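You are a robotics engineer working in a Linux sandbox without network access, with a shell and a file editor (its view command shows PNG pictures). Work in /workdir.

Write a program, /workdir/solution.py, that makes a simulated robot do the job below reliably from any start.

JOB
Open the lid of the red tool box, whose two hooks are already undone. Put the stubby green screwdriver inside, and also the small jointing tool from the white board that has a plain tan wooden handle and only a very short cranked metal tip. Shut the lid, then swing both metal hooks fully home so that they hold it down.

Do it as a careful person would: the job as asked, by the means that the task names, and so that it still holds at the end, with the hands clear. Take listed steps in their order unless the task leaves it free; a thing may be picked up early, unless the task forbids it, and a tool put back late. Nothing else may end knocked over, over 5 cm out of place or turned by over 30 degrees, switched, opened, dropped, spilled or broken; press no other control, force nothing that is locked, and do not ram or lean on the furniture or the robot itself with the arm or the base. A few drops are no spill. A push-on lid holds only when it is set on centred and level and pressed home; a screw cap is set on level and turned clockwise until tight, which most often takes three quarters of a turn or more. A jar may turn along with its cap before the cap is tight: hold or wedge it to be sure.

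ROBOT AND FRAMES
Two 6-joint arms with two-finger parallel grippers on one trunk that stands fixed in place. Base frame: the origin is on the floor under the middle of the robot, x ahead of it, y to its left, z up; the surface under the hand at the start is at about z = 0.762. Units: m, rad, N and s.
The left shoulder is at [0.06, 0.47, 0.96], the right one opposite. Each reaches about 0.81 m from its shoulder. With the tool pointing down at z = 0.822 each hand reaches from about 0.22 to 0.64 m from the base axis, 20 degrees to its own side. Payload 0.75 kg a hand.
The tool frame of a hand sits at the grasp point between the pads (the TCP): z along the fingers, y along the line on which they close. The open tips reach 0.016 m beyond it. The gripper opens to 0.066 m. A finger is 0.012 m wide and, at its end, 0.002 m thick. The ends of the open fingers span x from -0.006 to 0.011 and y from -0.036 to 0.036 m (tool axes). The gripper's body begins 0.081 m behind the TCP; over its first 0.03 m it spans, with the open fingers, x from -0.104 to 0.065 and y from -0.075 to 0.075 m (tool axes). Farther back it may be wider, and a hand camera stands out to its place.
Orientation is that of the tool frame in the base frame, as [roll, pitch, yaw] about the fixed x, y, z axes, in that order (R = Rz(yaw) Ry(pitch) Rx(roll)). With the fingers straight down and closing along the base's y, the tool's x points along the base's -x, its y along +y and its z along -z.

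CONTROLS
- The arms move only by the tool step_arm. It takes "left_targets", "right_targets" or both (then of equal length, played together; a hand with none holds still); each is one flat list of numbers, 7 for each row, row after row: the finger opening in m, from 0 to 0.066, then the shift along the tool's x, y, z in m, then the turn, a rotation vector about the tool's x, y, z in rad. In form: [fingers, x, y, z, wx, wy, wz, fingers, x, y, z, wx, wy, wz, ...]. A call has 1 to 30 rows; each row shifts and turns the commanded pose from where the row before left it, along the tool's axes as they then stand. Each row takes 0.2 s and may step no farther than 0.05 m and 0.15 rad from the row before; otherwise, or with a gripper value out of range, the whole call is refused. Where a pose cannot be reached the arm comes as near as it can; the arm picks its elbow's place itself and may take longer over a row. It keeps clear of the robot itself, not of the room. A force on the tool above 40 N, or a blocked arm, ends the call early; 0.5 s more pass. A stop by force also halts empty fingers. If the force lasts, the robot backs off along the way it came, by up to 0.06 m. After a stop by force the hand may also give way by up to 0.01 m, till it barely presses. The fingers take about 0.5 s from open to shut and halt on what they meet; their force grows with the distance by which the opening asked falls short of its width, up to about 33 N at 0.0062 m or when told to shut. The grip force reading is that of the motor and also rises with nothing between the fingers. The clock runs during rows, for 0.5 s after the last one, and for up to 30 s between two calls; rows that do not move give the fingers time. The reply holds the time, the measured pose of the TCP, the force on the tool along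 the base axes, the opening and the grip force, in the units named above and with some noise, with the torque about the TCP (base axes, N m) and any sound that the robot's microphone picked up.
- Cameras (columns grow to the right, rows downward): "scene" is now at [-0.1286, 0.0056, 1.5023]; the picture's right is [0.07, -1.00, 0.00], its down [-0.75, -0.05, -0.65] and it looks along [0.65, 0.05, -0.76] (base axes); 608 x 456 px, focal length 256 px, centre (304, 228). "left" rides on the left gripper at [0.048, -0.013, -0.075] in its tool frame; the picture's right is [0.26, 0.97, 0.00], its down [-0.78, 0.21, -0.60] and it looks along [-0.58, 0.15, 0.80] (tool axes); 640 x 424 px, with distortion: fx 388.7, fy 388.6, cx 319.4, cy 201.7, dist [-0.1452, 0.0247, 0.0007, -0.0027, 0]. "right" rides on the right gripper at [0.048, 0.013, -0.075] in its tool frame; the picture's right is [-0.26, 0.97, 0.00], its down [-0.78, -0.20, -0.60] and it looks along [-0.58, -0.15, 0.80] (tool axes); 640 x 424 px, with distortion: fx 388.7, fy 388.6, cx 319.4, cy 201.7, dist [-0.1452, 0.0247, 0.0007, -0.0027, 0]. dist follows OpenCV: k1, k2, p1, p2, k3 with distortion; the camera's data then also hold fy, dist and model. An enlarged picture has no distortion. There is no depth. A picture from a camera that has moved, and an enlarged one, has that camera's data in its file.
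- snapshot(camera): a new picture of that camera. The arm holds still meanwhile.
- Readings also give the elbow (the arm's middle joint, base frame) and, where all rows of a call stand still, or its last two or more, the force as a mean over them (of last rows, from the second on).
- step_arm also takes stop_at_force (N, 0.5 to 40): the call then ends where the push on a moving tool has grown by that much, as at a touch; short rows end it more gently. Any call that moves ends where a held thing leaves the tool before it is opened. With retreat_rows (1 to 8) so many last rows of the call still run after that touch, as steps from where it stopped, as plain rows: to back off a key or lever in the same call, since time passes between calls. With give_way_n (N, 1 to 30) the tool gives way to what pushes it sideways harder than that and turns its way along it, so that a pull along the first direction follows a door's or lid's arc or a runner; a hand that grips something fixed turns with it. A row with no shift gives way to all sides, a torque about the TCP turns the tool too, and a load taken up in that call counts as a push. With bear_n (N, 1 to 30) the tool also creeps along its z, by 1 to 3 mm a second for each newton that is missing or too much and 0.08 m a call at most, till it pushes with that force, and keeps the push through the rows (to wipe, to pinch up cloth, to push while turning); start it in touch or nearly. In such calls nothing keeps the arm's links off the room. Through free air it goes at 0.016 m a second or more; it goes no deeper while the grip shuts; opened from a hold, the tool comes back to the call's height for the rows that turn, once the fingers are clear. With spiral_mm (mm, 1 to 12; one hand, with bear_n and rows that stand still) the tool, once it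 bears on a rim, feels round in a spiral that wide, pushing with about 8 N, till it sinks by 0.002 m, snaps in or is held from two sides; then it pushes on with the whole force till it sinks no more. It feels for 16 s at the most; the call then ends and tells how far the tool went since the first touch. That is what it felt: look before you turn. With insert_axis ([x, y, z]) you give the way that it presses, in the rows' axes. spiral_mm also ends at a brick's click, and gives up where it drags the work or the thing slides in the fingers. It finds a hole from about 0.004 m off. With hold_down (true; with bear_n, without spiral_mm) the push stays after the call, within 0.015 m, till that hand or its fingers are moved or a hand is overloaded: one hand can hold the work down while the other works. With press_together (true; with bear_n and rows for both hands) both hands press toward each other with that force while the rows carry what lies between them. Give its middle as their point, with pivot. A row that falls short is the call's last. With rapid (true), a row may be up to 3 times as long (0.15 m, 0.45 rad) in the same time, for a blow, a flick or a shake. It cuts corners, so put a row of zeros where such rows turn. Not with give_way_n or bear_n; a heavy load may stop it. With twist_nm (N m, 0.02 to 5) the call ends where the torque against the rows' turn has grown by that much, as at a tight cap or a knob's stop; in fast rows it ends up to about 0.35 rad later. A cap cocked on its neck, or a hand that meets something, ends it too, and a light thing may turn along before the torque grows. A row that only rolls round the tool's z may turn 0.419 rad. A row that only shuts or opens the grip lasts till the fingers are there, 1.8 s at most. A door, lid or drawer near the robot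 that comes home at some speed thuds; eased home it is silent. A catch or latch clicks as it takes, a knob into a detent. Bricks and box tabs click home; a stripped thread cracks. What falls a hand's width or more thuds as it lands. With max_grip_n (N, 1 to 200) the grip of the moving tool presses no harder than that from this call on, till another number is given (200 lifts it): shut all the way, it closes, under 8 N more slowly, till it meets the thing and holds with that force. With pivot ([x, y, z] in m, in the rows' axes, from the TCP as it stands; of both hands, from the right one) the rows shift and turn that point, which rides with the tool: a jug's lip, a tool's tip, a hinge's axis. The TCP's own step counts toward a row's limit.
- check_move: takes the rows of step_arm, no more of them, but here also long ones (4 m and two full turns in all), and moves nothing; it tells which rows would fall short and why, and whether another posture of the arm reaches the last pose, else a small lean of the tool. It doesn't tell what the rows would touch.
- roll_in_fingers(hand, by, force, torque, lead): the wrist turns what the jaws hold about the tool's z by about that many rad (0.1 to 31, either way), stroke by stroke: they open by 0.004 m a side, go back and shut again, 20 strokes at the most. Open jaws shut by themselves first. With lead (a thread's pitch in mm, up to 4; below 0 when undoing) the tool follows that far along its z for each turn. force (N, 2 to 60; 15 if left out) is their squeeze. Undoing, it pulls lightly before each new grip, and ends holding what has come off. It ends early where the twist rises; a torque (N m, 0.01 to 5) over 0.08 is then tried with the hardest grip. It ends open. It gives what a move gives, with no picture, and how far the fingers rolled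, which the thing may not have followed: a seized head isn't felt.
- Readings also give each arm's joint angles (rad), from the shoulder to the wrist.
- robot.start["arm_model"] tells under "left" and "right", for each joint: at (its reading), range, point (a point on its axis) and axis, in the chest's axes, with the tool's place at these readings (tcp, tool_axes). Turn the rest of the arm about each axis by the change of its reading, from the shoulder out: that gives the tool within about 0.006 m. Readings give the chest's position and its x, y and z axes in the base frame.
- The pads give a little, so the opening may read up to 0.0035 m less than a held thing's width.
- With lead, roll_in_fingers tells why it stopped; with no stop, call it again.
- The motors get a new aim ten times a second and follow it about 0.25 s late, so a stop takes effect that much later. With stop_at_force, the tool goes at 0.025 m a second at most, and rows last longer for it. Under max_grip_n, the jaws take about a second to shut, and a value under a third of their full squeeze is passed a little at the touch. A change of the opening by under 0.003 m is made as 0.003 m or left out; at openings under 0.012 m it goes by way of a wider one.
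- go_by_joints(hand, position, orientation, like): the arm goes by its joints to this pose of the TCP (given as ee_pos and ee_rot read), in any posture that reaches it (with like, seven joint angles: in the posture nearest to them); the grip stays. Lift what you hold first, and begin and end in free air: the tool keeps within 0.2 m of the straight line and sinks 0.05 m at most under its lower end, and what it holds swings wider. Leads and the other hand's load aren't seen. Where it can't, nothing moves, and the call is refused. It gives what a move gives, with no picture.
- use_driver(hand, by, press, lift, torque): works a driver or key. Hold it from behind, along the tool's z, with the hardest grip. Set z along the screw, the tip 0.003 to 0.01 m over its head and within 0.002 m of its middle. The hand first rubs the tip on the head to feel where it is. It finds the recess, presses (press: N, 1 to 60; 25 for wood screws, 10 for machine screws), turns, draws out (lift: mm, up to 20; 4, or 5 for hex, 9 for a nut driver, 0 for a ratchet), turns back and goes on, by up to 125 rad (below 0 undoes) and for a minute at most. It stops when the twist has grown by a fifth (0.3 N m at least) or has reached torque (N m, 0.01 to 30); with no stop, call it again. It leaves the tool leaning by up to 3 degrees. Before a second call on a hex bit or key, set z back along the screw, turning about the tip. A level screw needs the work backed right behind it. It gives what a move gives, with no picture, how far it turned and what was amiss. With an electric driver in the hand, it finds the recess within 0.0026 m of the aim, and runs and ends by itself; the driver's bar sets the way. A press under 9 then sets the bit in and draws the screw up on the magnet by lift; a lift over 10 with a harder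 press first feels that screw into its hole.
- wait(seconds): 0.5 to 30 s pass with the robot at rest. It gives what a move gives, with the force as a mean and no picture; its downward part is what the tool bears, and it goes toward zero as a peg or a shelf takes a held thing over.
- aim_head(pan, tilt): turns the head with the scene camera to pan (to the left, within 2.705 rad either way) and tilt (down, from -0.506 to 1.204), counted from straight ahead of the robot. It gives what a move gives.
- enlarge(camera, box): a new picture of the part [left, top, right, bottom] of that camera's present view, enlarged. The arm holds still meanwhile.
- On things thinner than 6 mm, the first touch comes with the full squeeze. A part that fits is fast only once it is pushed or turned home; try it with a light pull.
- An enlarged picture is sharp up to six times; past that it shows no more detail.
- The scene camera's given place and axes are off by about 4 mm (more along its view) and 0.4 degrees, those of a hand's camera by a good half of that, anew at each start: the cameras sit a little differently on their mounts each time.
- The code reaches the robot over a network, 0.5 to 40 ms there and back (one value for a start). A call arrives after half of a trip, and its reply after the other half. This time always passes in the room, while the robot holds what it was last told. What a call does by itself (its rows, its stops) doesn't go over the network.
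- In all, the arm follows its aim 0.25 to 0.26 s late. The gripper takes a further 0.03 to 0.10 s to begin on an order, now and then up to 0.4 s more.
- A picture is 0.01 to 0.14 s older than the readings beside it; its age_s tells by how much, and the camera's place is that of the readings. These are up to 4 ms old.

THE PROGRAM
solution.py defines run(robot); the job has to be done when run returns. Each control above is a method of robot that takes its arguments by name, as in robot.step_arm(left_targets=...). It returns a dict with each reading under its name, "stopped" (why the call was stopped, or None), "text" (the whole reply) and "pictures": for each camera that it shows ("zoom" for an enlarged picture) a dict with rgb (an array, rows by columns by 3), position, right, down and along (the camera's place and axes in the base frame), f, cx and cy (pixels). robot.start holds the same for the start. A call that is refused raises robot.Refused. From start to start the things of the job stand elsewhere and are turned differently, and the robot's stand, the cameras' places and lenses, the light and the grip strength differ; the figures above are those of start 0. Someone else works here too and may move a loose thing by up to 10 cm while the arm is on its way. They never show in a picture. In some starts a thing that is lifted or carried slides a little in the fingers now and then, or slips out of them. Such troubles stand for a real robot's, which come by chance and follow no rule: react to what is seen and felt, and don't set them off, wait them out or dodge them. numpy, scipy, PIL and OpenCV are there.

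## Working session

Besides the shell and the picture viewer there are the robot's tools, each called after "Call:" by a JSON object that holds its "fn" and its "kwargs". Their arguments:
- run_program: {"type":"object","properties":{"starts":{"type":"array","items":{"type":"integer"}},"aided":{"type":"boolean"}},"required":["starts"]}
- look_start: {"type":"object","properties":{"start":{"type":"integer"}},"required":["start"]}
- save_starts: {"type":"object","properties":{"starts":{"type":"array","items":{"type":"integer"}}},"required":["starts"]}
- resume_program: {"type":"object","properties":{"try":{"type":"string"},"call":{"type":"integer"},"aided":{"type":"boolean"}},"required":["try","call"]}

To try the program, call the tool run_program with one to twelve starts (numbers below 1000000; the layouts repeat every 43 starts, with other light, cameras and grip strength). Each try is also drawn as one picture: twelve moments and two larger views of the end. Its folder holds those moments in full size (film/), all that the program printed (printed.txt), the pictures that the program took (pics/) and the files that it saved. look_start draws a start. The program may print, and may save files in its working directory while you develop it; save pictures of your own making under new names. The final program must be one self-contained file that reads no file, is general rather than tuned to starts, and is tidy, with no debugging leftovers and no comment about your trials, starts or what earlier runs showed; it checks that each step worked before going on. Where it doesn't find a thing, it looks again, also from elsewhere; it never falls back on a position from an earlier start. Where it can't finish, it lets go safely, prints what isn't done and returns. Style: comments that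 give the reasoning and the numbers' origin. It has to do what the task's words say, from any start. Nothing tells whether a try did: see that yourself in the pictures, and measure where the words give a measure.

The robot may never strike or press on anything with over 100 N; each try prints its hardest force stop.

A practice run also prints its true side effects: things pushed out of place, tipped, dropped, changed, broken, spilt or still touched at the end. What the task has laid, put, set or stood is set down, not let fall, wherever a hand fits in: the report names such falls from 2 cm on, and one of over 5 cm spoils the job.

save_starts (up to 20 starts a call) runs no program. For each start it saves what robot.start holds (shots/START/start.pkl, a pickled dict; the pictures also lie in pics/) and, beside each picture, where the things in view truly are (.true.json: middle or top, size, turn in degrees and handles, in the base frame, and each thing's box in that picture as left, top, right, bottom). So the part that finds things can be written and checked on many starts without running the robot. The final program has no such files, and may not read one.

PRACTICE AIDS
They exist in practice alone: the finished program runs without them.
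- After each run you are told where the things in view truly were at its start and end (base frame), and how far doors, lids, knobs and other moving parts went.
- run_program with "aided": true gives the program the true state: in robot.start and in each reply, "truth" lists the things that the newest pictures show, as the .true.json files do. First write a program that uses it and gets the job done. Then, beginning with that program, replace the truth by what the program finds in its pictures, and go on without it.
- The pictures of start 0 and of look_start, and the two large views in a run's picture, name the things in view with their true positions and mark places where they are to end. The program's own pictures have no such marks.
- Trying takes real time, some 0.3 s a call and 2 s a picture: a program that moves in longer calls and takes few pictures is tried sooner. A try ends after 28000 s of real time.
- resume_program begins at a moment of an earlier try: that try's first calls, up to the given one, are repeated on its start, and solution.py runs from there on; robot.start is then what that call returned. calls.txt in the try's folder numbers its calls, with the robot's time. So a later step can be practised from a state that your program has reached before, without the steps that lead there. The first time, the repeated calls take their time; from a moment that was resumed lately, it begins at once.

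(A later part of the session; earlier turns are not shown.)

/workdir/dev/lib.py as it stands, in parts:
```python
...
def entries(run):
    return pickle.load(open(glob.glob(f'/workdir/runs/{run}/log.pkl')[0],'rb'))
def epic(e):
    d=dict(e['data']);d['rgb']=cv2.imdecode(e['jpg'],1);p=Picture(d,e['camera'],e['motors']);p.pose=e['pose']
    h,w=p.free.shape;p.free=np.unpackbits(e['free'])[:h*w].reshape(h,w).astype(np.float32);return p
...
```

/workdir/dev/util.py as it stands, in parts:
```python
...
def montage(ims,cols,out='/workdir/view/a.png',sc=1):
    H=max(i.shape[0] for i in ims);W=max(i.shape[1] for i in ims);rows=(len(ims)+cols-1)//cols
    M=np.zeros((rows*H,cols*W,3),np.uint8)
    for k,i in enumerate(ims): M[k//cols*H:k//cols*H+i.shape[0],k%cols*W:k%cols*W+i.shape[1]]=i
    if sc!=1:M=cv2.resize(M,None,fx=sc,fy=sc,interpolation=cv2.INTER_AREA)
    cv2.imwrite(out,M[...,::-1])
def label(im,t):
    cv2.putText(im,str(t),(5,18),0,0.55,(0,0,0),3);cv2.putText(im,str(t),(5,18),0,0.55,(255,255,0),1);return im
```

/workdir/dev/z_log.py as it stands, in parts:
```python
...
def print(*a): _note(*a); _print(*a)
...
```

Call:
{"fn": "run_program", "kwargs": {"starts": [51,86], "aided": true}}

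```text
start 51: the program ran to its end; ended at 510 s after 237 calls; force stops 0; side effects: none; picture: runs/015_start51/film.png
truly, at the start (base frame, m): tool box lid middle [0.377, -0.083, 0.915], turned to -0.0 degrees (shut 0.0, open 105.0); stubby screwdriver middle [0.38, 0.31, 0.939], turned -90.0 degrees; tool box middle [0.377, -0.083, 0.822], turned -92.0 degrees; short jointer middle [0.674, -0.333, 0.792], turned 67.0 degrees; right tool box hook middle [0.268, -0.222, 0.869], turned to 50.3 degrees (shut 0.0, open 80.0); left tool box hook middle [0.277, 0.063, 0.869], turned to 50.3 degrees (shut 0.0, open 80.0); lid middle [0.38, 0.31, 0.921], turned -90.0 degrees; emulsion tin middle [0.38, 0.31, 0.84], turned -90.0 degrees
truly, at the end (base frame, m): tool box lid middle [0.38, -0.077, 0.915], turned to -0.0 degrees (shut 0.0, open 105.0); tool box middle [0.381, -0.077, 0.822], turned -92.0 degrees; right tool box hook middle [0.272, -0.193, 0.889], turned to 0.0 degrees (shut 0.0, open 80.0); left tool box hook middle [0.28, 0.045, 0.889], turned to 0.0 degrees (shut 0.0, open 80.0); lid middle [0.38, 0.31, 0.921], turned -90.0 degrees; emulsion tin middle [0.38, 0.31, 0.84], turned -90.0 degrees
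truly, parts that move: tool box lid turns from 0 (shut) to 105 (open) degrees: -0 at the start, -0 to 105 on the way, -0 at the end; right tool box hook turns from 0 (shut) to 80 (open) degrees: 50.3 at the start, -0 to 52.2 on the way, 0 at the end; left tool box hook turns from 0 (shut) to 80 (open) degrees: 50.3 at the start, -0 to 52.1 on the way, 0 at the end; safety drawer slides from 0 (shut) to 330 (open) mm: 0 at the start, 0 to 0 on the way, 0 at the end
The screwdriver was laid on the box's floor, but is not to be seen there.
Both tools are in the box; the lid is shut and both hooks are home.

start 86: the program ran to its end; ended at 402 s after 186 calls; force stops 0; side effects: none; picture: runs/015_start86/film.png
truly, at the start (base frame, m): tool box lid middle [0.407, 0.034, 0.915], turned to -0.0 degrees (shut 0.0, open 105.0); stubby screwdriver middle [0.38, 0.41, 0.939], turned -90.0 degrees; tool box middle [0.407, 0.034, 0.822], turned 73.0 degrees; short jointer middle [0.674, -0.233, 0.792], turned 67.0 degrees; lid middle [0.38, 0.41, 0.921], turned -90.0 degrees; emulsion tin middle [0.38, 0.41, 0.84], turned -90.0 degrees
truly, at the end (base frame, m): tool box lid middle [0.385, 0.04, 0.915], turned to -0.0 degrees (shut 0.0, open 105.0); tool box middle [0.385, 0.04, 0.822], turned 80.0 degrees; right tool box hook middle [0.508, 0.139, 0.889], turned to 0.0 degrees (shut 0.0, open 80.0); left tool box hook middle [0.467, -0.095, 0.889], turned to 0.0 degrees (shut 0.0, open 80.0); lid middle [0.38, 0.41, 0.921], turned -90.0 degrees; emulsion tin middle [0.38, 0.41, 0.84], turned -90.0 degrees
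truly, parts that move: tool box lid turns from 0 (shut) to 105 (open) degrees: -0 at the start, -0 to 105 on the way, -0 at the end; right tool box hook turns from 0 (shut) to 80 (open) degrees: 50.3 at the start, -0 to 53.4 on the way, 0 at the end; left tool box hook turns from 0 (shut) to 80 (open) degrees: 50.3 at the start, -0 to 52.5 on the way, 0 at the end
Both tools are in the box; the lid is shut and both hooks are home.
```

```bash
cd /workdir; cut -c1-170 runs/015_start51/notes.txt | grep -v "TEXT"
```

```text
[0] > survey
[3]   learn 0 True [  0.7  270.     1.03] box [ 0.38  -0.089] -2.1 (array([ 2.9, -5.9]), 'lid', -0.0)
[4] tin 0.8316133 [0.378 0.303] 0.22199999999999986
[5]   learn 0 True [  0.77 405.     0.85] box [ 0.382 -0.088] 177.9 (array([ 4.9, -5.2]), 'lid', -0.0)
[5] front [(0.5299999713897705, 0.36000001430511475, 54), (0.47999998927116394, 0.28999999165534973, 55)]
[5] > calibrate
[7]   learn -1 True [  0.86 290.     0.91] box [ 0.38  -0.086] 178.0 (array([ 3.4, -2.7]), 'lid', -0.0)
[9]   learn -1 True [  0.82 241.     1.17] box [ 0.379 -0.086] 178.1 (array([ 2.3, -3.4]), 'lid', -0.0)
[12]   learn 1 True [  0.66 312.     1.36] box [ 0.378 -0.087] 178.0 (array([ 0.9, -4.2]), 'lid', -0.0)
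[14]   learn 1 True [  0.72 221.     1.97] box [ 0.378 -0.086] 178.1 (array([ 1.4, -3.1]), 'lid', -0.0)
[15] > survey
[16] lid [1.07 0.73]
[16]   learn 0 True [  0.8  364.     0.47] box [ 0.378 -0.086] 178.2 (array([ 1. , -3.2]), 'lid', -0.0)
[17] tin 0.8291805 [0.377 0.306] 0.22199999999999986
[17] > find screwdriver
[18]   match 0 0.81 [0.379 0.328 0.94  4.641 0.   ]
[20]   confirm 0.8 [0.381 0.328 0.94  4.723 0.   ] 0.9388 71.0
[20] > survey
[22] lid [1.06 0.73]
[22]   learn 0 True [  0.82 364.     0.43] box [ 0.378 -0.086] 178.1 (array([ 1. , -3.2]), 'lid', -0.0)
[23] tin 0.8286817 [0.377 0.306] 0.22199999999999986
[23] > find jointer
[24]   match 0 0.42 [0.642 0.19  0.784 3.214 0.   ]
[24]   match 0 0.35 [0.407 0.255 0.784 3.724 1.   ]
[24]   match 0 0.34 [0.43  0.258 0.784 3.498 1.   ]
[25]   match 0 0.57 [ 0.657 -0.352  0.784  1.097  0.   ]
[27]   confirm 0.71 [ 0.641 -0.345  0.793  1.089  0.   ] 0.7971 64.0
[27] > survey
[29] lid [1.07 0.73]
[29]   learn 0 True [  0.84 364.     0.33] box [ 0.378 -0.086] 178.2 (array([ 1.1, -3.2]), 'lid', -0.0)
[30] tin 0.83097774 [0.377 0.306] 0.22199999999999986
[30] > open_lid
[30] > take_handle -1
[33]   learn -1 True [  0.83 166.     0.71] box [ 0.378 -0.086] 178.2 (array([ 0.6, -2.6]), 'lid', -0.0)
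[35]   settle -1 1.2
[37] force 31
[39]   settle -1 2.0
[41]   learn 1 True [  0.57 280.     1.91] box [ 0.379 -0.084] 178.8 (array([ 0.3, -5. ]), 'lid', 28.2)
[49] > survey
[51] lid [1.12 1.26]
[51]   learn 0 True [  0.62 595.     1.16] box [ 0.383 -0.083] 178.6 (array([ 3.6, -4. ]), 'lid', 105.0)
[52] tin 0.8314314 [0.377 0.307] 0.22199999999999986
[52] > stow screwdriver
[52] > pick screwdriver
[55]   learn -1 False 0 box [ 0.383 -0.083] 178.6 (array([ 3.6, -4. ]), 'lid', 105.0)
[55]   spot 0.89 [ 0.382  0.329  0.94  -1.587  0.   ] [-1.2  1.1 -0.1]
[57]   learn -1 True [  0.74 265.     1.68] box [ 0.382 -0.082] 178.6 (array([ 3. , -3.2]), 'lid', 105.0)
[57]   spot 0.87 [ 0.382  0.331  0.94  -1.605  0.   ] [-2.2 -0.2 -0.1]
[58]   settle -1 1.2
[59]   learn -1 True [  0.76 215.     0.75] box [ 0.382 -0.082] 178.6 (array([ 2.9, -3. ]), 'lid', 105.0)
[59]   spot 0.85 [ 0.381  0.331  0.94  -1.595  0.   ] [ 0.2 -0.8  0. ]
[61]   settle -1 0.9
[62] lower [-0.6 -1.1  0.2]
[63] grip screwdriver 0.034
[64]   truth stubby screwdriver [0.38, 0.31, 0.94] -> [0.381, 0.309, 1.006] -88.0
[64] > put
[65]   truth stubby screwdriver [0.381, 0.309, 1.006] -> [0.398, 0.01, 0.949] -28.0
[66]   learn -1 True [ 0.78 46.    0.65] box [ 0.382 -0.082] 178.6 (array([ 2.9, -3.2]), 'lid', 105.0)
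[67]   truth stubby screwdriver [0.398, 0.01, 0.949] -> [0.4, 0.007, 0.943] -27.0
[67]   settle -1 1.4
[68]   truth stubby screwdriver [0.4, 0.007, 0.943] -> [0.424, -0.009, 0.797] -28.0
[68] lower [ 2.9 -1.   2.2]
[71]   truth stubby screwdriver [0.419, -0.008, 0.793] -> [0.428, -0.012, 0.782] -28.0
[75]   learn -1 True [  0.63 162.     1.56] box [ 0.382 -0.082] 178.6 (array([ 2.8, -3.2]), 'lid', 105.0)
[75]   inside 0.33 [0.334 0.059 0.782 4.51  0.   ]
[75] > find screwdriver
[77]   match 0 0.1 [0.295 0.276 0.94  1.918 0.   ]
[77]   match 0 0.03 [0.302 0.342 0.94  4.379 0.   ]
[77]   match 0 0.03 [0.303 0.33  0.94  0.71  0.   ]
[78]   match 0 0.21 [ 0.234 -0.28   0.788  1.593  0.   ]
[78]   match 0 0.18 [ 0.235 -0.278  0.788  4.918  0.   ]
[78]   match 0 0.03 [ 0.233 -0.259  0.788  4.339  0.   ]
[79]   match 0 0.39 [0.371 0.379 0.788 0.899 0.   ]
[79]   match 0 0.31 [0.359 0.366 0.788 3.88  0.   ]
[79]   match 0 0.29 [0.378 0.358 0.788 1.277 0.   ]
[80]   match 0 0.36 [ 0.246 -0.539  0.788  4.943  0.   ]
[80]   match 0 0.35 [ 0.245 -0.537  0.788  1.691  0.   ]
[80]   match 0 0.35 [ 0.317 -0.661  0.788  5.501  0.   ]
[82]   match -1 0.34 [0.279 0.088 0.782 5.03  0.   ]
[82]   match -1 0.34 [0.339 0.125 0.782 0.177 0.   ]
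[82]   match -1 0.32 [0.502 0.136 0.782 5.042 0.   ]
[86]   match 1 0.34 [0.448 0.155 0.788 2.942 0.   ]
[86]   match 1 0.33 [0.355 0.157 0.788 4.098 0.   ]
[86]   match 1 0.33 [0.368 0.172 0.788 3.258 0.   ]
[88]   match 1 0.34 [ 0.161 -0.072  0.788  1.736  0.   ]
[88]   match 1 0.34 [ 0.158 -0.083  0.788  5.105  0.   ]
[88]   match 1 0.3 [0.391 0.131 0.788 0.622 0.   ]
[90]   match 1 0.33 [ 0.482 -0.075  0.782  4.378  0.   ]
[90]   match 1 0.33 [ 0.39  -0.068  0.782  2.87   0.   ]
[90]   match 1 0.33 [ 0.391 -0.069  0.782  5.901  0.   ]
[94]   match -1 0.36 [0.543 0.364 0.788 0.228 0.   ]
[94]   match -1 0.35 [0.539 0.364 0.788 3.414 0.   ]
[94]   match -1 0.35 [0.555 0.36  0.788 2.866 0.   ]
[97]   match 1 0.35 [ 0.383 -0.311  0.788  4.961  0.   ]
[97]   match 1 0.33 [ 0.344 -0.206  0.788  2.093  0.   ]
[97]   match 1 0.31 [ 0.363 -0.25   0.788  1.916  0.   ]
[100]   match -1 0.37 [0.43  0.064 0.788 0.271 0.   ]
[100]   match -1 0.36 [0.292 0.314 0.788 3.329 0.   ]
[100]   match -1 0.35 [0.308 0.317 0.788 5.413 0.   ]
[103]   match 1 0.35 [ 0.48  -0.237  0.788  4.144  0.   ]
[103]   match 1 0.34 [ 0.232 -0.282  0.788  2.614  0.   ]
[103]   match 1 0.32 [ 0.405 -0.054  0.788  5.747  0.   ]
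[105]   match 1 0.35 [ 0.559 -0.099  0.788  5.391  0.   ]
[105]   match 1 0.34 [ 0.558 -0.097  0.788  1.908  0.   ]
[105]   match 1 0.32 [ 0.552 -0.093  0.788  5.091  0.   ]
[108]   match -1 0.03 [0.305 0.269 0.94  6.069 0.   ]
[108]   match -1 0.03 [0.299 0.255 0.94  3.281 0.   ]
[108]   match -1 0.03 [0.306 0.236 0.94  3.084 0.   ]
[110]   match -1 0.36 [0.529 0.273 0.788 1.787 0.   ]
[110]   match -1 0.36 [0.53  0.269 0.788 5.175 0.   ]
[110]   match -1 0.34 [0.567 0.182 0.788 1.896 0.   ]
[113]   match 1 0.38 [ 0.565 -0.098  0.788  3.253  0.   ]
[113]   match 1 0.35 [ 0.569 -0.152  0.788  2.491  0.   ]
[113]   match 1 0.34 [ 0.567 -0.154  0.788  2.961  0.   ]
[116]   match -1 0.36 [0.598 0.282 0.788 0.8   0.   ]
[116]   match -1 0.35 [0.424 0.565 0.788 1.39  0.   ]
[116]   match -1 0.34 [0.422 0.558 0.788 4.634 0.   ]
[118]   match -1 0.36 [0.23  0.499 0.788 4.64  0.   ]
[118]   match -1 0.36 [0.214 0.427 0.788 1.426 0.   ]
[118]   match -1 0.35 [0.253 0.561 0.788 0.973 0.   ]
[121]   match 1 0.35 [ 0.608 -0.286  0.788  4.369  0.   ]
[121]   match 1 0.33 [ 0.573 -0.558  0.788  0.567  0.   ]
[121]   match 1 0.33 [ 0.38  -0.409  0.788  4.974  0.   ]
[123]   match 1 0.35 [ 0.459 -0.348  0.788  2.215  0.   ]
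[123]   match 1 0.34 [ 0.466 -0.355  0.788  5.444  0.   ]
[123]   match 1 0.31 [ 0.457 -0.515  0.788  0.296  0.   ]
[126]   match -1 0.34 [0.509 0.426 0.788 4.18  0.   ]
[126]   match -1 0.34 [0.589 0.531 0.788 1.189 0.   ]
[126]   match -1 0.33 [0.543 0.465 0.788 0.929 0.   ]
[129]   match 1 0.36 [ 0.552 -0.548  0.788  2.644  0.   ]
[129]   match 1 0.36 [ 0.545 -0.534  0.788  2.124  0.   ]
[129]   match 1 0.34 [ 0.561 -0.315  0.788  5.087  0.   ]
[132]   match -1 0.35 [0.344 0.573 0.788 4.588 0.   ]
[132]   match -1 0.35 [0.341 0.677 0.788 1.899 0.   ]
[132]   match -1 0.34 [0.572 0.463 0.788 3.433 0.   ]
[134]   match -1 0.35 [0.481 0.564 0.788 4.669 0.   ]
[134]   match -1 0.35 [0.454 0.612 0.788 2.355 0.   ]
[134]   match -1 0.34 [0.453 0.613 0.788 5.518 0.   ]
[137]   match 1 0.36 [ 0.566 -0.73   0.788  1.797  0.   ]
[137]   match 1 0.35 [ 0.571 -0.698  0.788  4.292  0.   ]
[137]   match 1 0.34 [ 0.57  -0.728  0.788  5.013  0.   ]
[139]   match 1 0.35 [ 0.165 -0.537  0.788  1.391  0.   ]
[139]   match 1 0.34 [ 0.401 -0.44   0.788  3.136  0.   ]
[139]   match 1 0.33 [ 0.404 -0.665  0.788  3.946  0.   ]
[142]   match -1 0.35 [0.531 0.627 0.788 1.279 0.   ]
[142]   match -1 0.34 [0.783 0.653 0.788 1.628 0.   ]
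[142]   match -1 0.31 [0.794 0.701 0.788 4.187 0.   ]
[145]   match 1 0.37 [ 0.548 -0.664  0.788  5.019  0.   ]
[145]   match 1 0.36 [ 0.819 -0.531  0.788  1.292  0.   ]
[145]   match 1 0.35 [ 0.549 -0.668  0.788  1.751  0.   ]
[148]   confirm 0.03 [0.342 0.359 0.82  0.779 0.   ] 0.8237 77.0
[152]   confirm 0.02 [ 0.555 -0.072  0.779  3.492  0.   ] 0.7445 35.0
[157]   confirm 0.02 [0.412 0.078 0.817 0.275 0.   ] 0.821 50.0
[161]   confirm 0.03 [ 0.586 -0.703  0.797  5.402  0.   ] 0.8006 35.0
[161] The screwdriver was laid on the box's floor, but is not to be seen there.
[161] > survey
[163] lid [1.11 1.27]
[163]   learn 0 True [  0.63 607.     0.64] box [ 0.382 -0.082] 178.6 (array([ 3.3, -3.4]), 'lid', 105.0)
[164] tin 0.8342556 [0.375 0.307] 0.22199999999999986
[164] > stow jointer
[164] > pick jointer
[166]   learn 1 False 0 box [ 0.382 -0.082] 178.6 (array([ 3.3, -3.4]), 'lid', 105.0)
[166]   spot 0.54 [ 0.64  -0.342  0.793  1.079  0.   ] [ 2.4  1.7 -0.3]
[168]   learn 1 False 0 box [ 0.382 -0.082] 178.6 (array([ 3.3, -3.4]), 'lid', 105.0)
[168]   spot 0.51 [ 0.639 -0.342  0.793  1.09   0.   ] [ 0.2  1.4 -0.3]
[169]   settle 1 2.8
[170]   learn 1 False 0 box [ 0.382 -0.082] 178.6 (array([ 3.3, -3.4]), 'lid', 105.0)
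[170]   spot 0.47 [ 0.641 -0.339  0.793  1.088  0.   ] [ 3.1 -0.3  0.1]
[172]   settle 1 0.8
[173] lower [-1.1  1.4 -1. ]
[175] grip jointer 0.0241
[176]   truth short jointer [0.675, -0.333, 0.792] -> [0.674, -0.334, 0.857] 67.0
[176] > put
[177]   truth short jointer [0.674, -0.334, 0.857] -> [0.562, -0.333, 1.363] 86.0
[178]   truth short jointer [0.562, -0.333, 1.363] -> [0.358, -0.112, 0.935] 111.0
[179]   learn 1 False 0 box [ 0.382 -0.082] 178.6 (array([ 3.3, -3.4]), 'lid', 105.0)
[180]   learn 0 True [  0.54 456.     0.48] box [ 0.382 -0.082] 178.6 (array([ 3.3, -3.3]), 'lid', 105.0)
[181]   settle 1 1.0
[182]   truth short jointer [0.362, -0.109, 0.933] -> [0.362, -0.108, 0.783] 110.0
[182] lower [1.  1.3 0.4]
[188]   learn 1 True [  0.88 207.     2.77] box [ 0.381 -0.083] 178.5 (array([ 2.1, -3.7]), 'lid', 105.0)
[188]   inside 0.49 [ 0.351 -0.138  0.778  1.862  0.   ]
[188] > survey
[190] lid [1.1  1.26]
[190]   learn 0 True [  0.63 601.     0.48] box [ 0.381 -0.083] 178.5 (array([ 2.3, -3.8]), 'lid', 105.0)
[191] tin 0.83254665 [0.375 0.307] 0.22199999999999986
[191] > shut_lid
[193]   learn 1 True [  0.66 256.     2.45] box [ 0.381 -0.082] 178.3 (array([ 1.9, -3.3]), 'lid', 105.0)
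[198]   settle 1 1.9
[198] > take_handle -1
[201]   learn -1 True [  0.79 122.     1.27] box [ 0.381 -0.082] 178.6 (array([ 1.5, -3. ]), 'lid', 25.5)
[204]   settle -1 1.4
[210] > survey
[212] lid [1.07 0.75]
[212]   learn 0 True [  0.84 364.     0.62] box [ 0.379 -0.08 ] 178.3 (array([-1. , -1.3]), 'lid', -0.0)
[213] tin 0.83492315 [0.374 0.307] 0.22199999999999986
[213] > shut_hook -1
[216]   learn -1 True [  0.52 223.     2.23] box [ 0.38  -0.081] 178.1 (array([ 0. , -2.3]), 'lid', -0.0)
[218]   settle -1 1.8
[220] hook pressed [-1.298  5.887  0.449]
[221] > hook_angle -1
[223]   learn 0 True [  0.84 303.     1.13] box [ 0.381 -0.084] 178.6 (array([ 0.5, -2.2]), 'lid', -0.0)
[223] hook -1 0.59 0.3 0
[223] > survey
[224] lid [1.08 0.74]
[224]   learn 0 True [  0.78 364.     0.22] box [ 0.38  -0.084] 178.5 (array([ 0.4, -2.3]), 'lid', -0.0)
[225] tin 0.83125997 [0.374 0.306] 0.22199999999999986
[225] > shut_hook 1
[228]   learn 1 True [  0.52 255.     1.9 ] box [ 0.381 -0.084] 178.4 (array([ 0.5, -2.3]), 'lid', -0.0)
[230]   settle 1 1.0
[232] hook pressed [-0.442 -5.353 -2.516]
[233] > hook_angle 1
[235]   learn 0 True [  0.61 310.     1.47] box [ 0.381 -0.081] 177.8 (array([-0.5, -3.5]), 'lid', -0.0)
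[235] hook 1 0.44 0.24 1
[235] > survey
[236] lid [1.08 0.74]
[236]   learn 0 True [  0.8  364.     0.26] box [ 0.381 -0.08 ] 177.7 (array([-0.3, -2.8]), 'lid', -0.0)
[237] tin 0.83161443 [0.375 0.306] 0.22199999999999986
[237] Both tools are in the box; the lid is shut and both hooks are home.
[237] cpu 34
```

View /workdir/runs/015_start51/film.png

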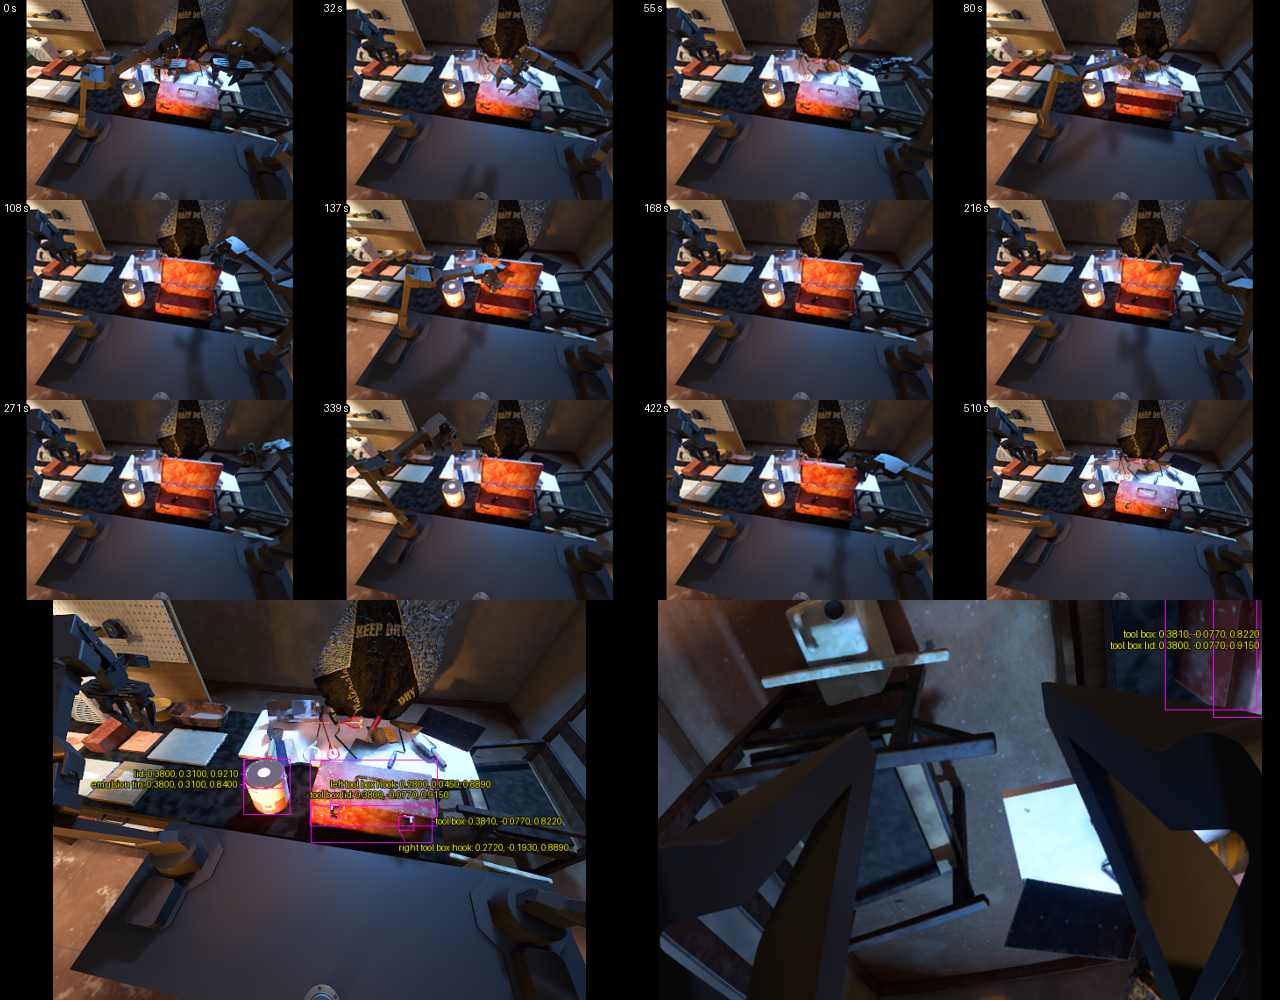

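```bash
cd /workdir; grep -v "TEXT\|match\|> survey\|lid \[\|tin 0" runs/015_start86/notes.txt | cut -c1-150; cat dev/util.py | head -40; cd dev; cat > v1.py <<'E'
from lib import *
ims=[]
for run in ('015_start51','015_start86'):
    E=entries(run)
    for i,e in enumerate(E):
        if e['what'].startswith('put') and not e['held']:
            ims.append(label(epic(e).rgb.copy(),f"{run} {e['call']}"))
montage(ims,2)
E
OMP_NUM_THREADS=1 python v1.py
```

```text
[3]   learn 0 True [  0.9  260.     1.22] box [0.41  0.035] -16.3 (array([3.3, 1.2]), 'lid', -0.0)
[5]   learn 0 True [  0.96 434.     0.99] box [0.412 0.035] 163.6 (array([5.3, 1.4]), 'lid', -0.0)
[5] front [(0.3100000023841858, 0.25999999046325684, 66), (0.20999999344348907, 0.17000000178813934, 28)]
[5] > calibrate
[7]   learn -1 True [  0.91 286.     2.1 ] box [0.41  0.032] -16.5 (array([ 3. , -1.9]), 'lid', -0.0)
[9]   learn -1 True [  0.65 286.     1.51] box [0.41 0.03] -16.5 (array([ 3. , -3.5]), 'lid', -0.0)
[12]   learn 1 True [  0.79 260.     1.81] box [0.41  0.031] -16.4 (array([ 3.4, -3. ]), 'lid', -0.0)
[14]   learn 1 True [  0.81 118.     1.42] box [0.41  0.031] -16.5 (array([ 2.9, -3. ]), 'lid', -0.0)
[16]   learn 0 True [  0.92 359.     0.19] box [0.41  0.031] -16.4 (array([ 3. , -2.9]), 'lid', -0.0)
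[17] > find screwdriver
[20]   confirm 0.74 [0.381 0.433 0.94  4.673 0.   ] 0.937 73.0
[22]   learn 0 True [  0.92 359.     0.16] box [0.41  0.031] -16.4 (array([ 3.1, -2.8]), 'lid', -0.0)
[23] > find jointer
[26]   confirm 0.72 [ 0.649 -0.244  0.793  1.09   0.   ] 0.7933 61.0
[28]   learn 0 True [  0.93 359.     0.12] box [0.41  0.031] -16.4 (array([ 3.1, -2.8]), 'lid', -0.0)
[29] > slide_box
[34]   learn 0 True [  0.93 385.     0.19] box [0.41  0.031] -16.4 (array([ 3.2, -2.8]), 'lid', -0.0)
[35] slide [array([0.6, 1.3, 2.7]), array([ 0.1, -1. , -1.2])]
[36] slide [array([ 4.1, 15.6, -8. ]), array([ 2. , -7.1, -2.1])]
[37]   truth tool box [0.408, 0.035, 0.822] -> [0.399, 0.034, 0.822] 76.0
[37] slide [array([-2.6, 15. ,  1.5]), array([ 7.4, -7.1,  0.2])]
[38] slide [array([-0.9, 11.1,  0.9]), array([ -0.3, -10.5,   0.4])]
[39] slide [array([-0.6, -1. , -2.3]), array([ 0.6,  0.9, -0.1])]
[40] slide [array([ 0.3, -1.9, -2.7]), array([-0.2,  0.9, -0.8])]
[40] goal [0.38  0.035] -10.0
[43]   learn 0 True [  0.93 354.     1.39] box [0.397 0.029] -13.0 (array([ 3.2, -1.1]), 'lid', -0.0)
[44] > slide_box
[50]   learn 0 True [  0.93 382.     1.03] box [0.397 0.029] -13.0 (array([ 3.1, -1.5]), 'lid', -0.0)
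[51] slide [array([0.7, 0.6, 1. ]), array([-0.4, -2.1,  1.1])]
[52] slide [array([ 4.9, 14.5, -8.7]), array([ 3.1, -8. , -2.5])]
[53]   truth tool box [0.395, 0.032, 0.822] -> [0.387, 0.037, 0.822] 79.0
[53] slide [array([-2.9, 14.7,  1.1]), array([ 3.9, -7.9, -1.4])]
[54] slide [array([ 0.2, 13.5,  3.3]), array([ 0.7, -8.5, -0.9])]
[55] slide [array([-1.6, -0.7, -1.6]), array([-1.1,  0.8, -0.9])]
[56] slide [array([-0.6, -1.1, -2.6]), array([ 0.2,  1.5, -2.9])]
[56] goal [0.38  0.035] -10.0
[60]   learn 0 True [  0.93 356.     0.55] box [0.387 0.033] -10.3 (array([ 3.2, -2.3]), 'lid', -0.0)
[61] > open_lid
[61] > take_handle -1
[64]   learn -1 True [ 0.74 87.    0.52] box [0.387 0.033] -10.3 (array([ 3.1, -2.1]), 'lid', -0.0)
[66]   settle -1 1.9
[71]   settle -1 2.0
[74]   learn 1 True [  0.69 432.     2.29] box [0.39  0.036] -10.2 (array([ 5.5, -1.4]), 'lid', 27.9)
[84]   learn 0 True [  0.8  504.     0.86] box [0.388 0.036] -10.4 (array([ 4.1, -1.2]), 'lid', 105.0)
[85] > stow screwdriver
[85] > pick screwdriver
[88]   learn -1 False 0 box [0.388 0.036] -10.4 (array([ 4.1, -1.2]), 'lid', 105.0)
[88]   spot 0.81 [ 0.379  0.43   0.94  -1.6    0.   ] [ 3.3 -1.7  0.2]
[90]   learn -1 True [  0.72 398.     0.98] box [0.387 0.036] -10.3 (array([ 3.4, -1.2]), 'lid', 105.0)
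[90]   spot 0.83 [ 0.38   0.431  0.94  -1.568  0.   ] [-1.2  0.4 -0.1]
[91]   settle -1 0.8
[92]   learn -1 True [  0.64 419.     0.94] box [0.387 0.036] -10.3 (array([ 3.3, -1.2]), 'lid', 105.0)
[92]   spot 0.69 [ 0.38   0.429  0.94  -1.627  0.   ] [2.  0.8 0.1]
[94]   settle -1 0.4
[95] lower [-0.3 -0.4 -0.5]
[96] grip screwdriver 0.0338
[97]   truth stubby screwdriver [0.38, 0.41, 0.94] -> [0.378, 0.412, 1.01] -90.0
[97] > put
[98]   truth stubby screwdriver [0.378, 0.412, 1.01] -> [0.375, 0.104, 0.944] -98.0
[99]   learn -1 True [ 0.7  70.    0.16] box [0.387 0.036] -10.3 (array([ 3.3, -1.3]), 'lid', 105.0)
[100]   settle -1 2.4
[101]   truth stubby screwdriver [0.379, 0.104, 0.944] -> [0.375, 0.101, 0.792] -98.0
[101] lower [-1.5 -2.2 -0.3]
[104]   truth stubby screwdriver [0.375, 0.106, 0.793] -> [0.362, 0.101, 0.783] -104.0
[108]   learn -1 True [  0.72 155.     1.45] box [0.388 0.035] -10.4 (array([ 3.7, -1.7]), 'lid', 105.0)
[108]   inside 0.84 [0.367 0.12  0.782 4.537 0.   ]
[110]   learn 0 True [  0.82 504.     0.57] box [0.388 0.035] -10.4 (array([ 3.7, -1.6]), 'lid', 105.0)
[111] > stow jointer
[111] > pick jointer
[113]   learn 1 False 0 box [0.388 0.035] -10.4 (array([ 3.7, -1.6]), 'lid', 105.0)
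[113]   spot 0.65 [ 0.649 -0.245  0.793  1.105  0.   ] [-0.5 -0.4  0.1]
[115]   learn 1 False 0 box [0.388 0.035] -10.4 (array([ 3.7, -1.6]), 'lid', 105.0)
[115]   spot 0.48 [ 0.649 -0.246  0.793  1.083  0.   ] [-1.4 -0.1  0. ]
[116]   settle 1 1.5
[117]   learn 1 False 0 box [0.388 0.035] -10.4 (array([ 3.7, -1.6]), 'lid', 105.0)
[117]   spot 0.44 [ 0.65  -0.244  0.793  1.066  0.   ] [ 2.4 -0.4  0.1]
[119]   settle 1 1.2
[120] lower [-2.1 -0.3 -3.3]
[122] grip jointer 0.024
[123]   truth short jointer [0.679, -0.235, 0.792] -> [0.671, -0.237, 0.852] 67.0
[123] > put
[124]   truth short jointer [0.671, -0.237, 0.852] -> [0.404, 0.009, 0.953] 101.0
[125]   learn 1 True [ 0.6  82.    0.69] box [0.388 0.035] -10.4 (array([ 4. , -1.6]), 'lid', 105.0)
[126]   truth short jointer [0.403, 0.009, 0.953] -> [0.41, 0.006, 0.954] 100.0
[126]   settle 1 3.8
[127]   truth short jointer [0.41, 0.006, 0.954] -> [0.421, 0.032, 0.802] 101.0
[127] lower [-0.7  2.8  1. ]
[128]   truth short jointer [0.421, 0.032, 0.802] -> [0.424, 0.027, 0.799] 100.0
[130]   truth short jointer [0.424, 0.027, 0.799] -> [0.429, 0.02, 0.778] 99.0
[134]   learn 1 True [  0.75 171.     0.39] box [0.388 0.035] -10.3 (array([ 4.1, -1.5]), 'lid', 105.0)
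[134]   inside 0.54 [ 0.413 -0.005  0.778  1.637  0.   ]
[136]   learn 0 True [  0.82 504.     0.48] box [0.388 0.035] -10.4 (array([ 4. , -1.5]), 'lid', 105.0)
[137] > shut_lid
[139]   learn 1 True [  0.78 293.     1.77] box [0.389 0.036] -10.3 (array([ 4.7, -0.6]), 'lid', 105.0)
[143]   settle 1 1.0
[143] > take_handle -1
[146]   learn -1 True [ 0.96 73.    1.14] box [0.389 0.035] -10.3 (array([ 5.4, -0.6]), 'lid', 25.9)
[149]   settle -1 1.2
[157]   learn 0 True [  0.92 359.     0.25] box [0.389 0.036] -10.3 (array([ 5. , -0.9]), 'lid', -0.0)
[158] > shut_hook -1
[161]   learn 1 True [  0.82 220.     0.5 ] box [0.389 0.036] -10.4 (array([ 4.8, -1. ]), 'lid', -0.0)
[163]   settle 1 0.6
[165] hook pressed [4.364 3.912 1.871]
[166] > hook_angle -1
[169]   learn 1 True [  0.85 300.     2.05] box [0.391 0.04 ] -9.7 (array([ 6.1, -1.2]), 'lid', -0.0)
[169] hook -1 0.46 0.27 0
[171]   learn 0 True [  0.9  359.     0.31] box [0.39 0.04] -9.7 (array([ 5. , -0.8]), 'lid', -0.0)
[172] > shut_hook 1
[175]   learn -1 True [  0.52 198.     1.48] box [0.391 0.04 ] -9.8 (array([ 5.8, -0.8]), 'lid', -0.0)
[177]   settle -1 1.9
[179] hook pressed [ 3.594 -0.342  0.163]
[180] > hook_angle 1
[183]   learn -1 True [  0.81 326.     1.14] box [0.39  0.039] -9.6 (array([ 4.7, -0.9]), 'lid', -0.0)
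[183] hook 1 0.54 0.31 0
[185]   learn 0 True [  0.9  359.     0.32] box [0.39 0.04] -9.7 (array([5.4, 0.1]), 'lid', -0.0)
[186] Both tools are in the box; the lid is shut and both hooks are home.
[186] cpu 56
import json,pickle,cv2,numpy as np
from base import *
def loadpic(path):
    p=json.load(open(path.replace('.png','.json')))
    for k in('position','right','down','along','dist'):
        if k in p:p[k]=np.array(p[k],float)
    p['rgb']=cv2.imread(path)[...,::-1].copy();return p
def start_truth(s):
    th={}
    for c in ['scene','left','right']:
        for t in json.load(open(f'/workdir/shots/{s%43}/pics/000_{c}.true.json'))['things']: th[t['name']]=t
    return th
def true_box(s):
    T=start_truth(s);c=np.array(T['tool box']['centre']);yaw=np.radians(T['tool box']['yaw'])
    l=T['tool box lid'];f1=np.array([np.sin(yaw),-np.cos(yaw),0]);f2=c-l['pivot'];f2[2]=0;f2=unit(f2);a=np.array(l['axis']);f3=unit(np.cross(UP,a))
    f=unit(f1+f3+0.7*f2);assert f1@f2>0.99 and f1@f3>0.99,(f1,f2,f3)
    return np.array([c[0],c[1],0.762]),np.column_stack([f,np.cross(UP,f),UP])
def project(p,X,C=None,R=None):
    C=p['position'] if C is None else C
    R=np.column_stack([p['right'],p['down'],p['along']]) if R is None else R
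    d=(np.asarray(X)-C)@R;x=d[...,0]/d[...,2];y=d[...,1]/d[...,2]
    if 'dist' in p:
        k1,k2,p1,p2,_=p['dist'];r=x*x+y*y;k=1+k1*r+k2*r*r
        x,y=x*k+2*p1*x*y+p2*(r+2*x*x),y*k+p1*(r+2*y*y)+2*p2*x*y
    return np.stack([p['cx']+p['f']*x,p['cy']+p.get('fy',p['f'])*y],-1)
def rectify(p,o,a,b,la,lb,res,C=None,R=None):
    A,B=np.meshgrid(np.arange(la[0],la[1],res),np.arange(lb[0],lb[1],res))
    uv=project(p,o+A[...,None]*a+B[...,None]*b,C,R).astype(np.float32)-0.5
    return cv2.remap(p['rgb'],uv[...,0],uv[...,1],cv2.INTER_CUBIC)
def box_edges(h=0.162):
    E=[]
    for z in(0,h):
        for s in(-1,1):
            E.append(([s*.095,-.2,z],[s*.095,.2,z]));E.append(([-.095,s*.2,z],[.095,s*.2,z]))
    for a in(-1,1):
        for b in(-1,1):E.append(([a*.095,b*.2,0],[a*.095,b*.2,h]))
    E+=[([0,-.055,.194],[0,.055,.194]),([0,-.055,h],[0,-.055,.194]),([0,.055,h],[0,.055,.194])]
    return np.array(E)
def draw(im,p,segs,col=(0,255,0),C=None,R=None):
    C_=p['position'] if C is None else C;R_=np.column_stack([p['right'],p['down'],p['along']]) if R is None else R
```

View /workdir/view/a.png

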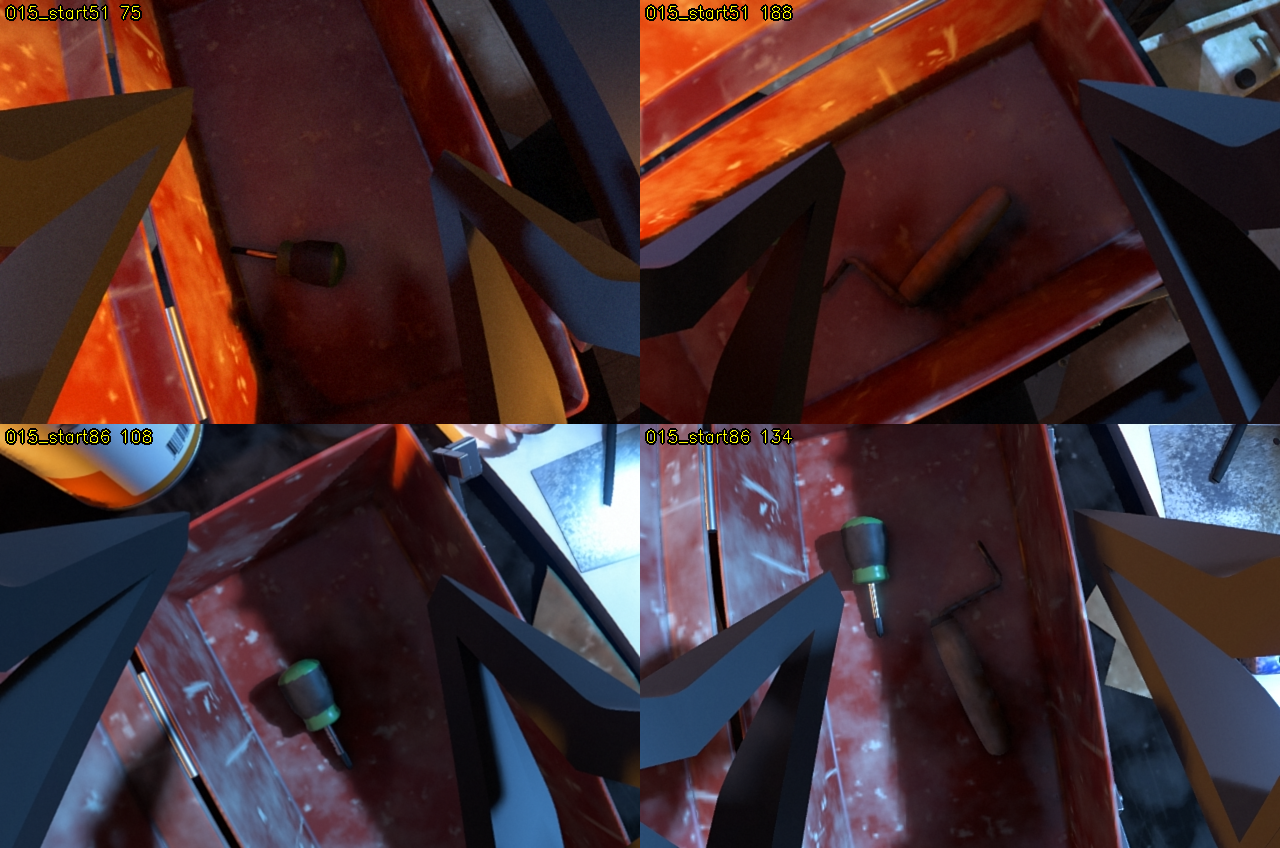

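```bash
cd /workdir/dev; cat ds.py; cat f3.py; cat > v2.py <<'E'
from lib import *
E=entries('015_start51')
e=[e for e in E if e['call']==75][0];p=epic(e)
b=cv2.blur(p.rgb,(5,5))
for n,(u,v) in dict(cap=(339,265),band=(312,262),collar=(285,260),floor=(300,200),floor2=(330,320)).items():
    c=b[v,u];t=np.log(c+15.);print(n,c,round(t[1]-(t[0]+t[2])/2,2),round(t[1]-t[0],2),round(t[1]-t[2],2))
E
OMP_NUM_THREADS=1 python v2.py
```

```text
exec(open('lib.py').read())
# labelled pictures: (run, call, tool name, entry, state or None, kind)
def states(t,tool):
    T=shift(t['centre'])@turn(2,np.radians(t['yaw']))
    if tool is SCREWDRIVER: return np.r_[np.array(t['handles'][0])+0.005*T[:3,0],yaw_of(T),0]
    s=1 if t['tilt']<90 else -1
    st=np.r_[place(T,[[-0.02,s*0.024,0.001]])[0],yaw_of(T)-s*0.089,s<0]
    if t['tilt']>10: st[2]=0.793 if st[0]>0.61 else 0.783
    return st
def dataset(runs):
    out=[]
    for run in runs:
        es=entries(run)
        for i,e in enumerate(es):
            w=e.get('what','')
            if not w.startswith(('data','pick','find')): continue
            tool=JOINTER if 'joint' in w else SCREWDRIVER
            t=e['truth'].get('short jointer' if tool is JOINTER else 'stubby screwdriver')
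            if t is None or e['held']: continue
            st=states(t,tool)
            if tool is JOINTER and st[2]>0.82 or tool is SCREWDRIVER and 0.8<st[2]<0.92 or st[2]>0.96: continue
            if e['camera'] and e['hands'][e['camera']][1]<0.04: continue
            out.append((run,e,tool,st))
    return out
RUNS=['012_start43','012_start56','013_start45','013_start48','013_start52','013_start59']
exec(open('ds.py').read())
def overlay(S,st,col=(255,0,0),im=None):
    (l,v,u),w=S.probes(st[None]);im=S.top.rgb.copy() if im is None else im
    for a,b,k in zip(u[0],v[0],l[0]):
        if k<12:im[b:b+2,a:a+2]=col
    return im
def parts(S,st):
    pr,w=S.probes(st[None]);return (w@S.maps[1][pr].T)[:,0].round(2)
def evaluate(tool,verbose=True,runs=RUNS):
    R=[];ims=[]
    for run,e,t,st in dataset(runs):
        p=epic(e);T=on_bench(*st[:2],st[3],st[2]);d=np.linalg.norm(p.eye-st[:3]);t0=time.time()
        if t is not tool and (e['camera']==0 or d<0.2): continue
        if e['camera']==0: mid=np.r_[0.55,np.sign(st[1])*0.3,st[2]];rad=0.3
        else: mid=st[:3]+[0.02,-0.02,0];rad=0.2 if d>0.28 else 0.1 if d>0.2 else 0.035
        if t is not tool: mid[2]=0.785
        S=ToolSearch(p,tool,mid,rad);f=S.matches(degrees(0,355,5),range(1+(tool is JOINTER)),4)
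        ok=lambda s:t is tool and np.linalg.norm(s[:2]-st[:2])<0.02 and np.cos(s[3]-st[3])>0.97 and s[4]==st[4]
        good=max([x for x in f if ok(x[1])],key=lambda x:x[0],default=None);bad=max([x for x in f if not(t is tool and np.linalg.norm(x[1][:2]-st[:2])<0.03)],key=lambda x:x[0],default=None)
        rank=next((i for i,x in enumerate(f) if ok(x[1])),-1)
        kind='neg' if t is not tool else 'scene' if e['camera']==0 else 'far' if d>0.28 else 'mid' if d>0.2 else 'near'
        if not good and t is tool: good=S.refine(st)
        if good and S.top.free[S.probes(good[1][None])[0][1:]].mean()<0.93 and kind!='near': kind='part'
        R.append((kind,good[0] if good else 0,bad[0] if bad else 0,rank))
        if verbose and (kind!='neg' and (rank!=0 or good[0]<0.5) or bad and bad[0]>0.47):
            print(run[-2:],e['call'],kind,rank,'%.2f'%R[-1][1],good and parts(S,good[1]),'%.2f'%R[-1][2],bad and parts(S,bad[1]),'%.1fs'%(time.time()-t0))
            im=overlay(S,good[1],(0,255,0)) if good else None
            if bad: im=overlay(S,bad[1],im=im)
            u,v=S.top.pixels((bad if bad and bad[0]>0.45 or not good else good)[1][:3]);ims.append(label(cv2.getRectSubPix(im,(260,260),(float(u),float(v))),run[-2:]+' %d'%e['call']))
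    for kind in('scene','far','mid','part','near','neg'):
        a=np.array([r[1:] for r in R if r[0]==kind])
        if len(a): print(kind,len(a),'rank0',(a[:,2]==0).sum(),'missed',(a[:,2]<0).sum(),'true',np.percentile(a[:,0],[0,10,50]).round(2),'false',np.percentile(a[:,1],[50,90,100]).round(2))
    if ims: montage(ims[:35],7,out='/workdir/view/%s.png'%tool.name[0])
if __name__=='__main__': evaluate(JOINTER if sys.argv[1]=='j' else SCREWDRIVER)
cap [22 17  2] 0.24 -0.15 0.63
band [28 10 10] -0.27 -0.54 0.0
collar [45 23  9] 0.0 -0.46 0.46
floor [74 33 31] -0.29 -0.62 0.04
floor2 [61 16 13] -0.4 -0.9 0.1
```

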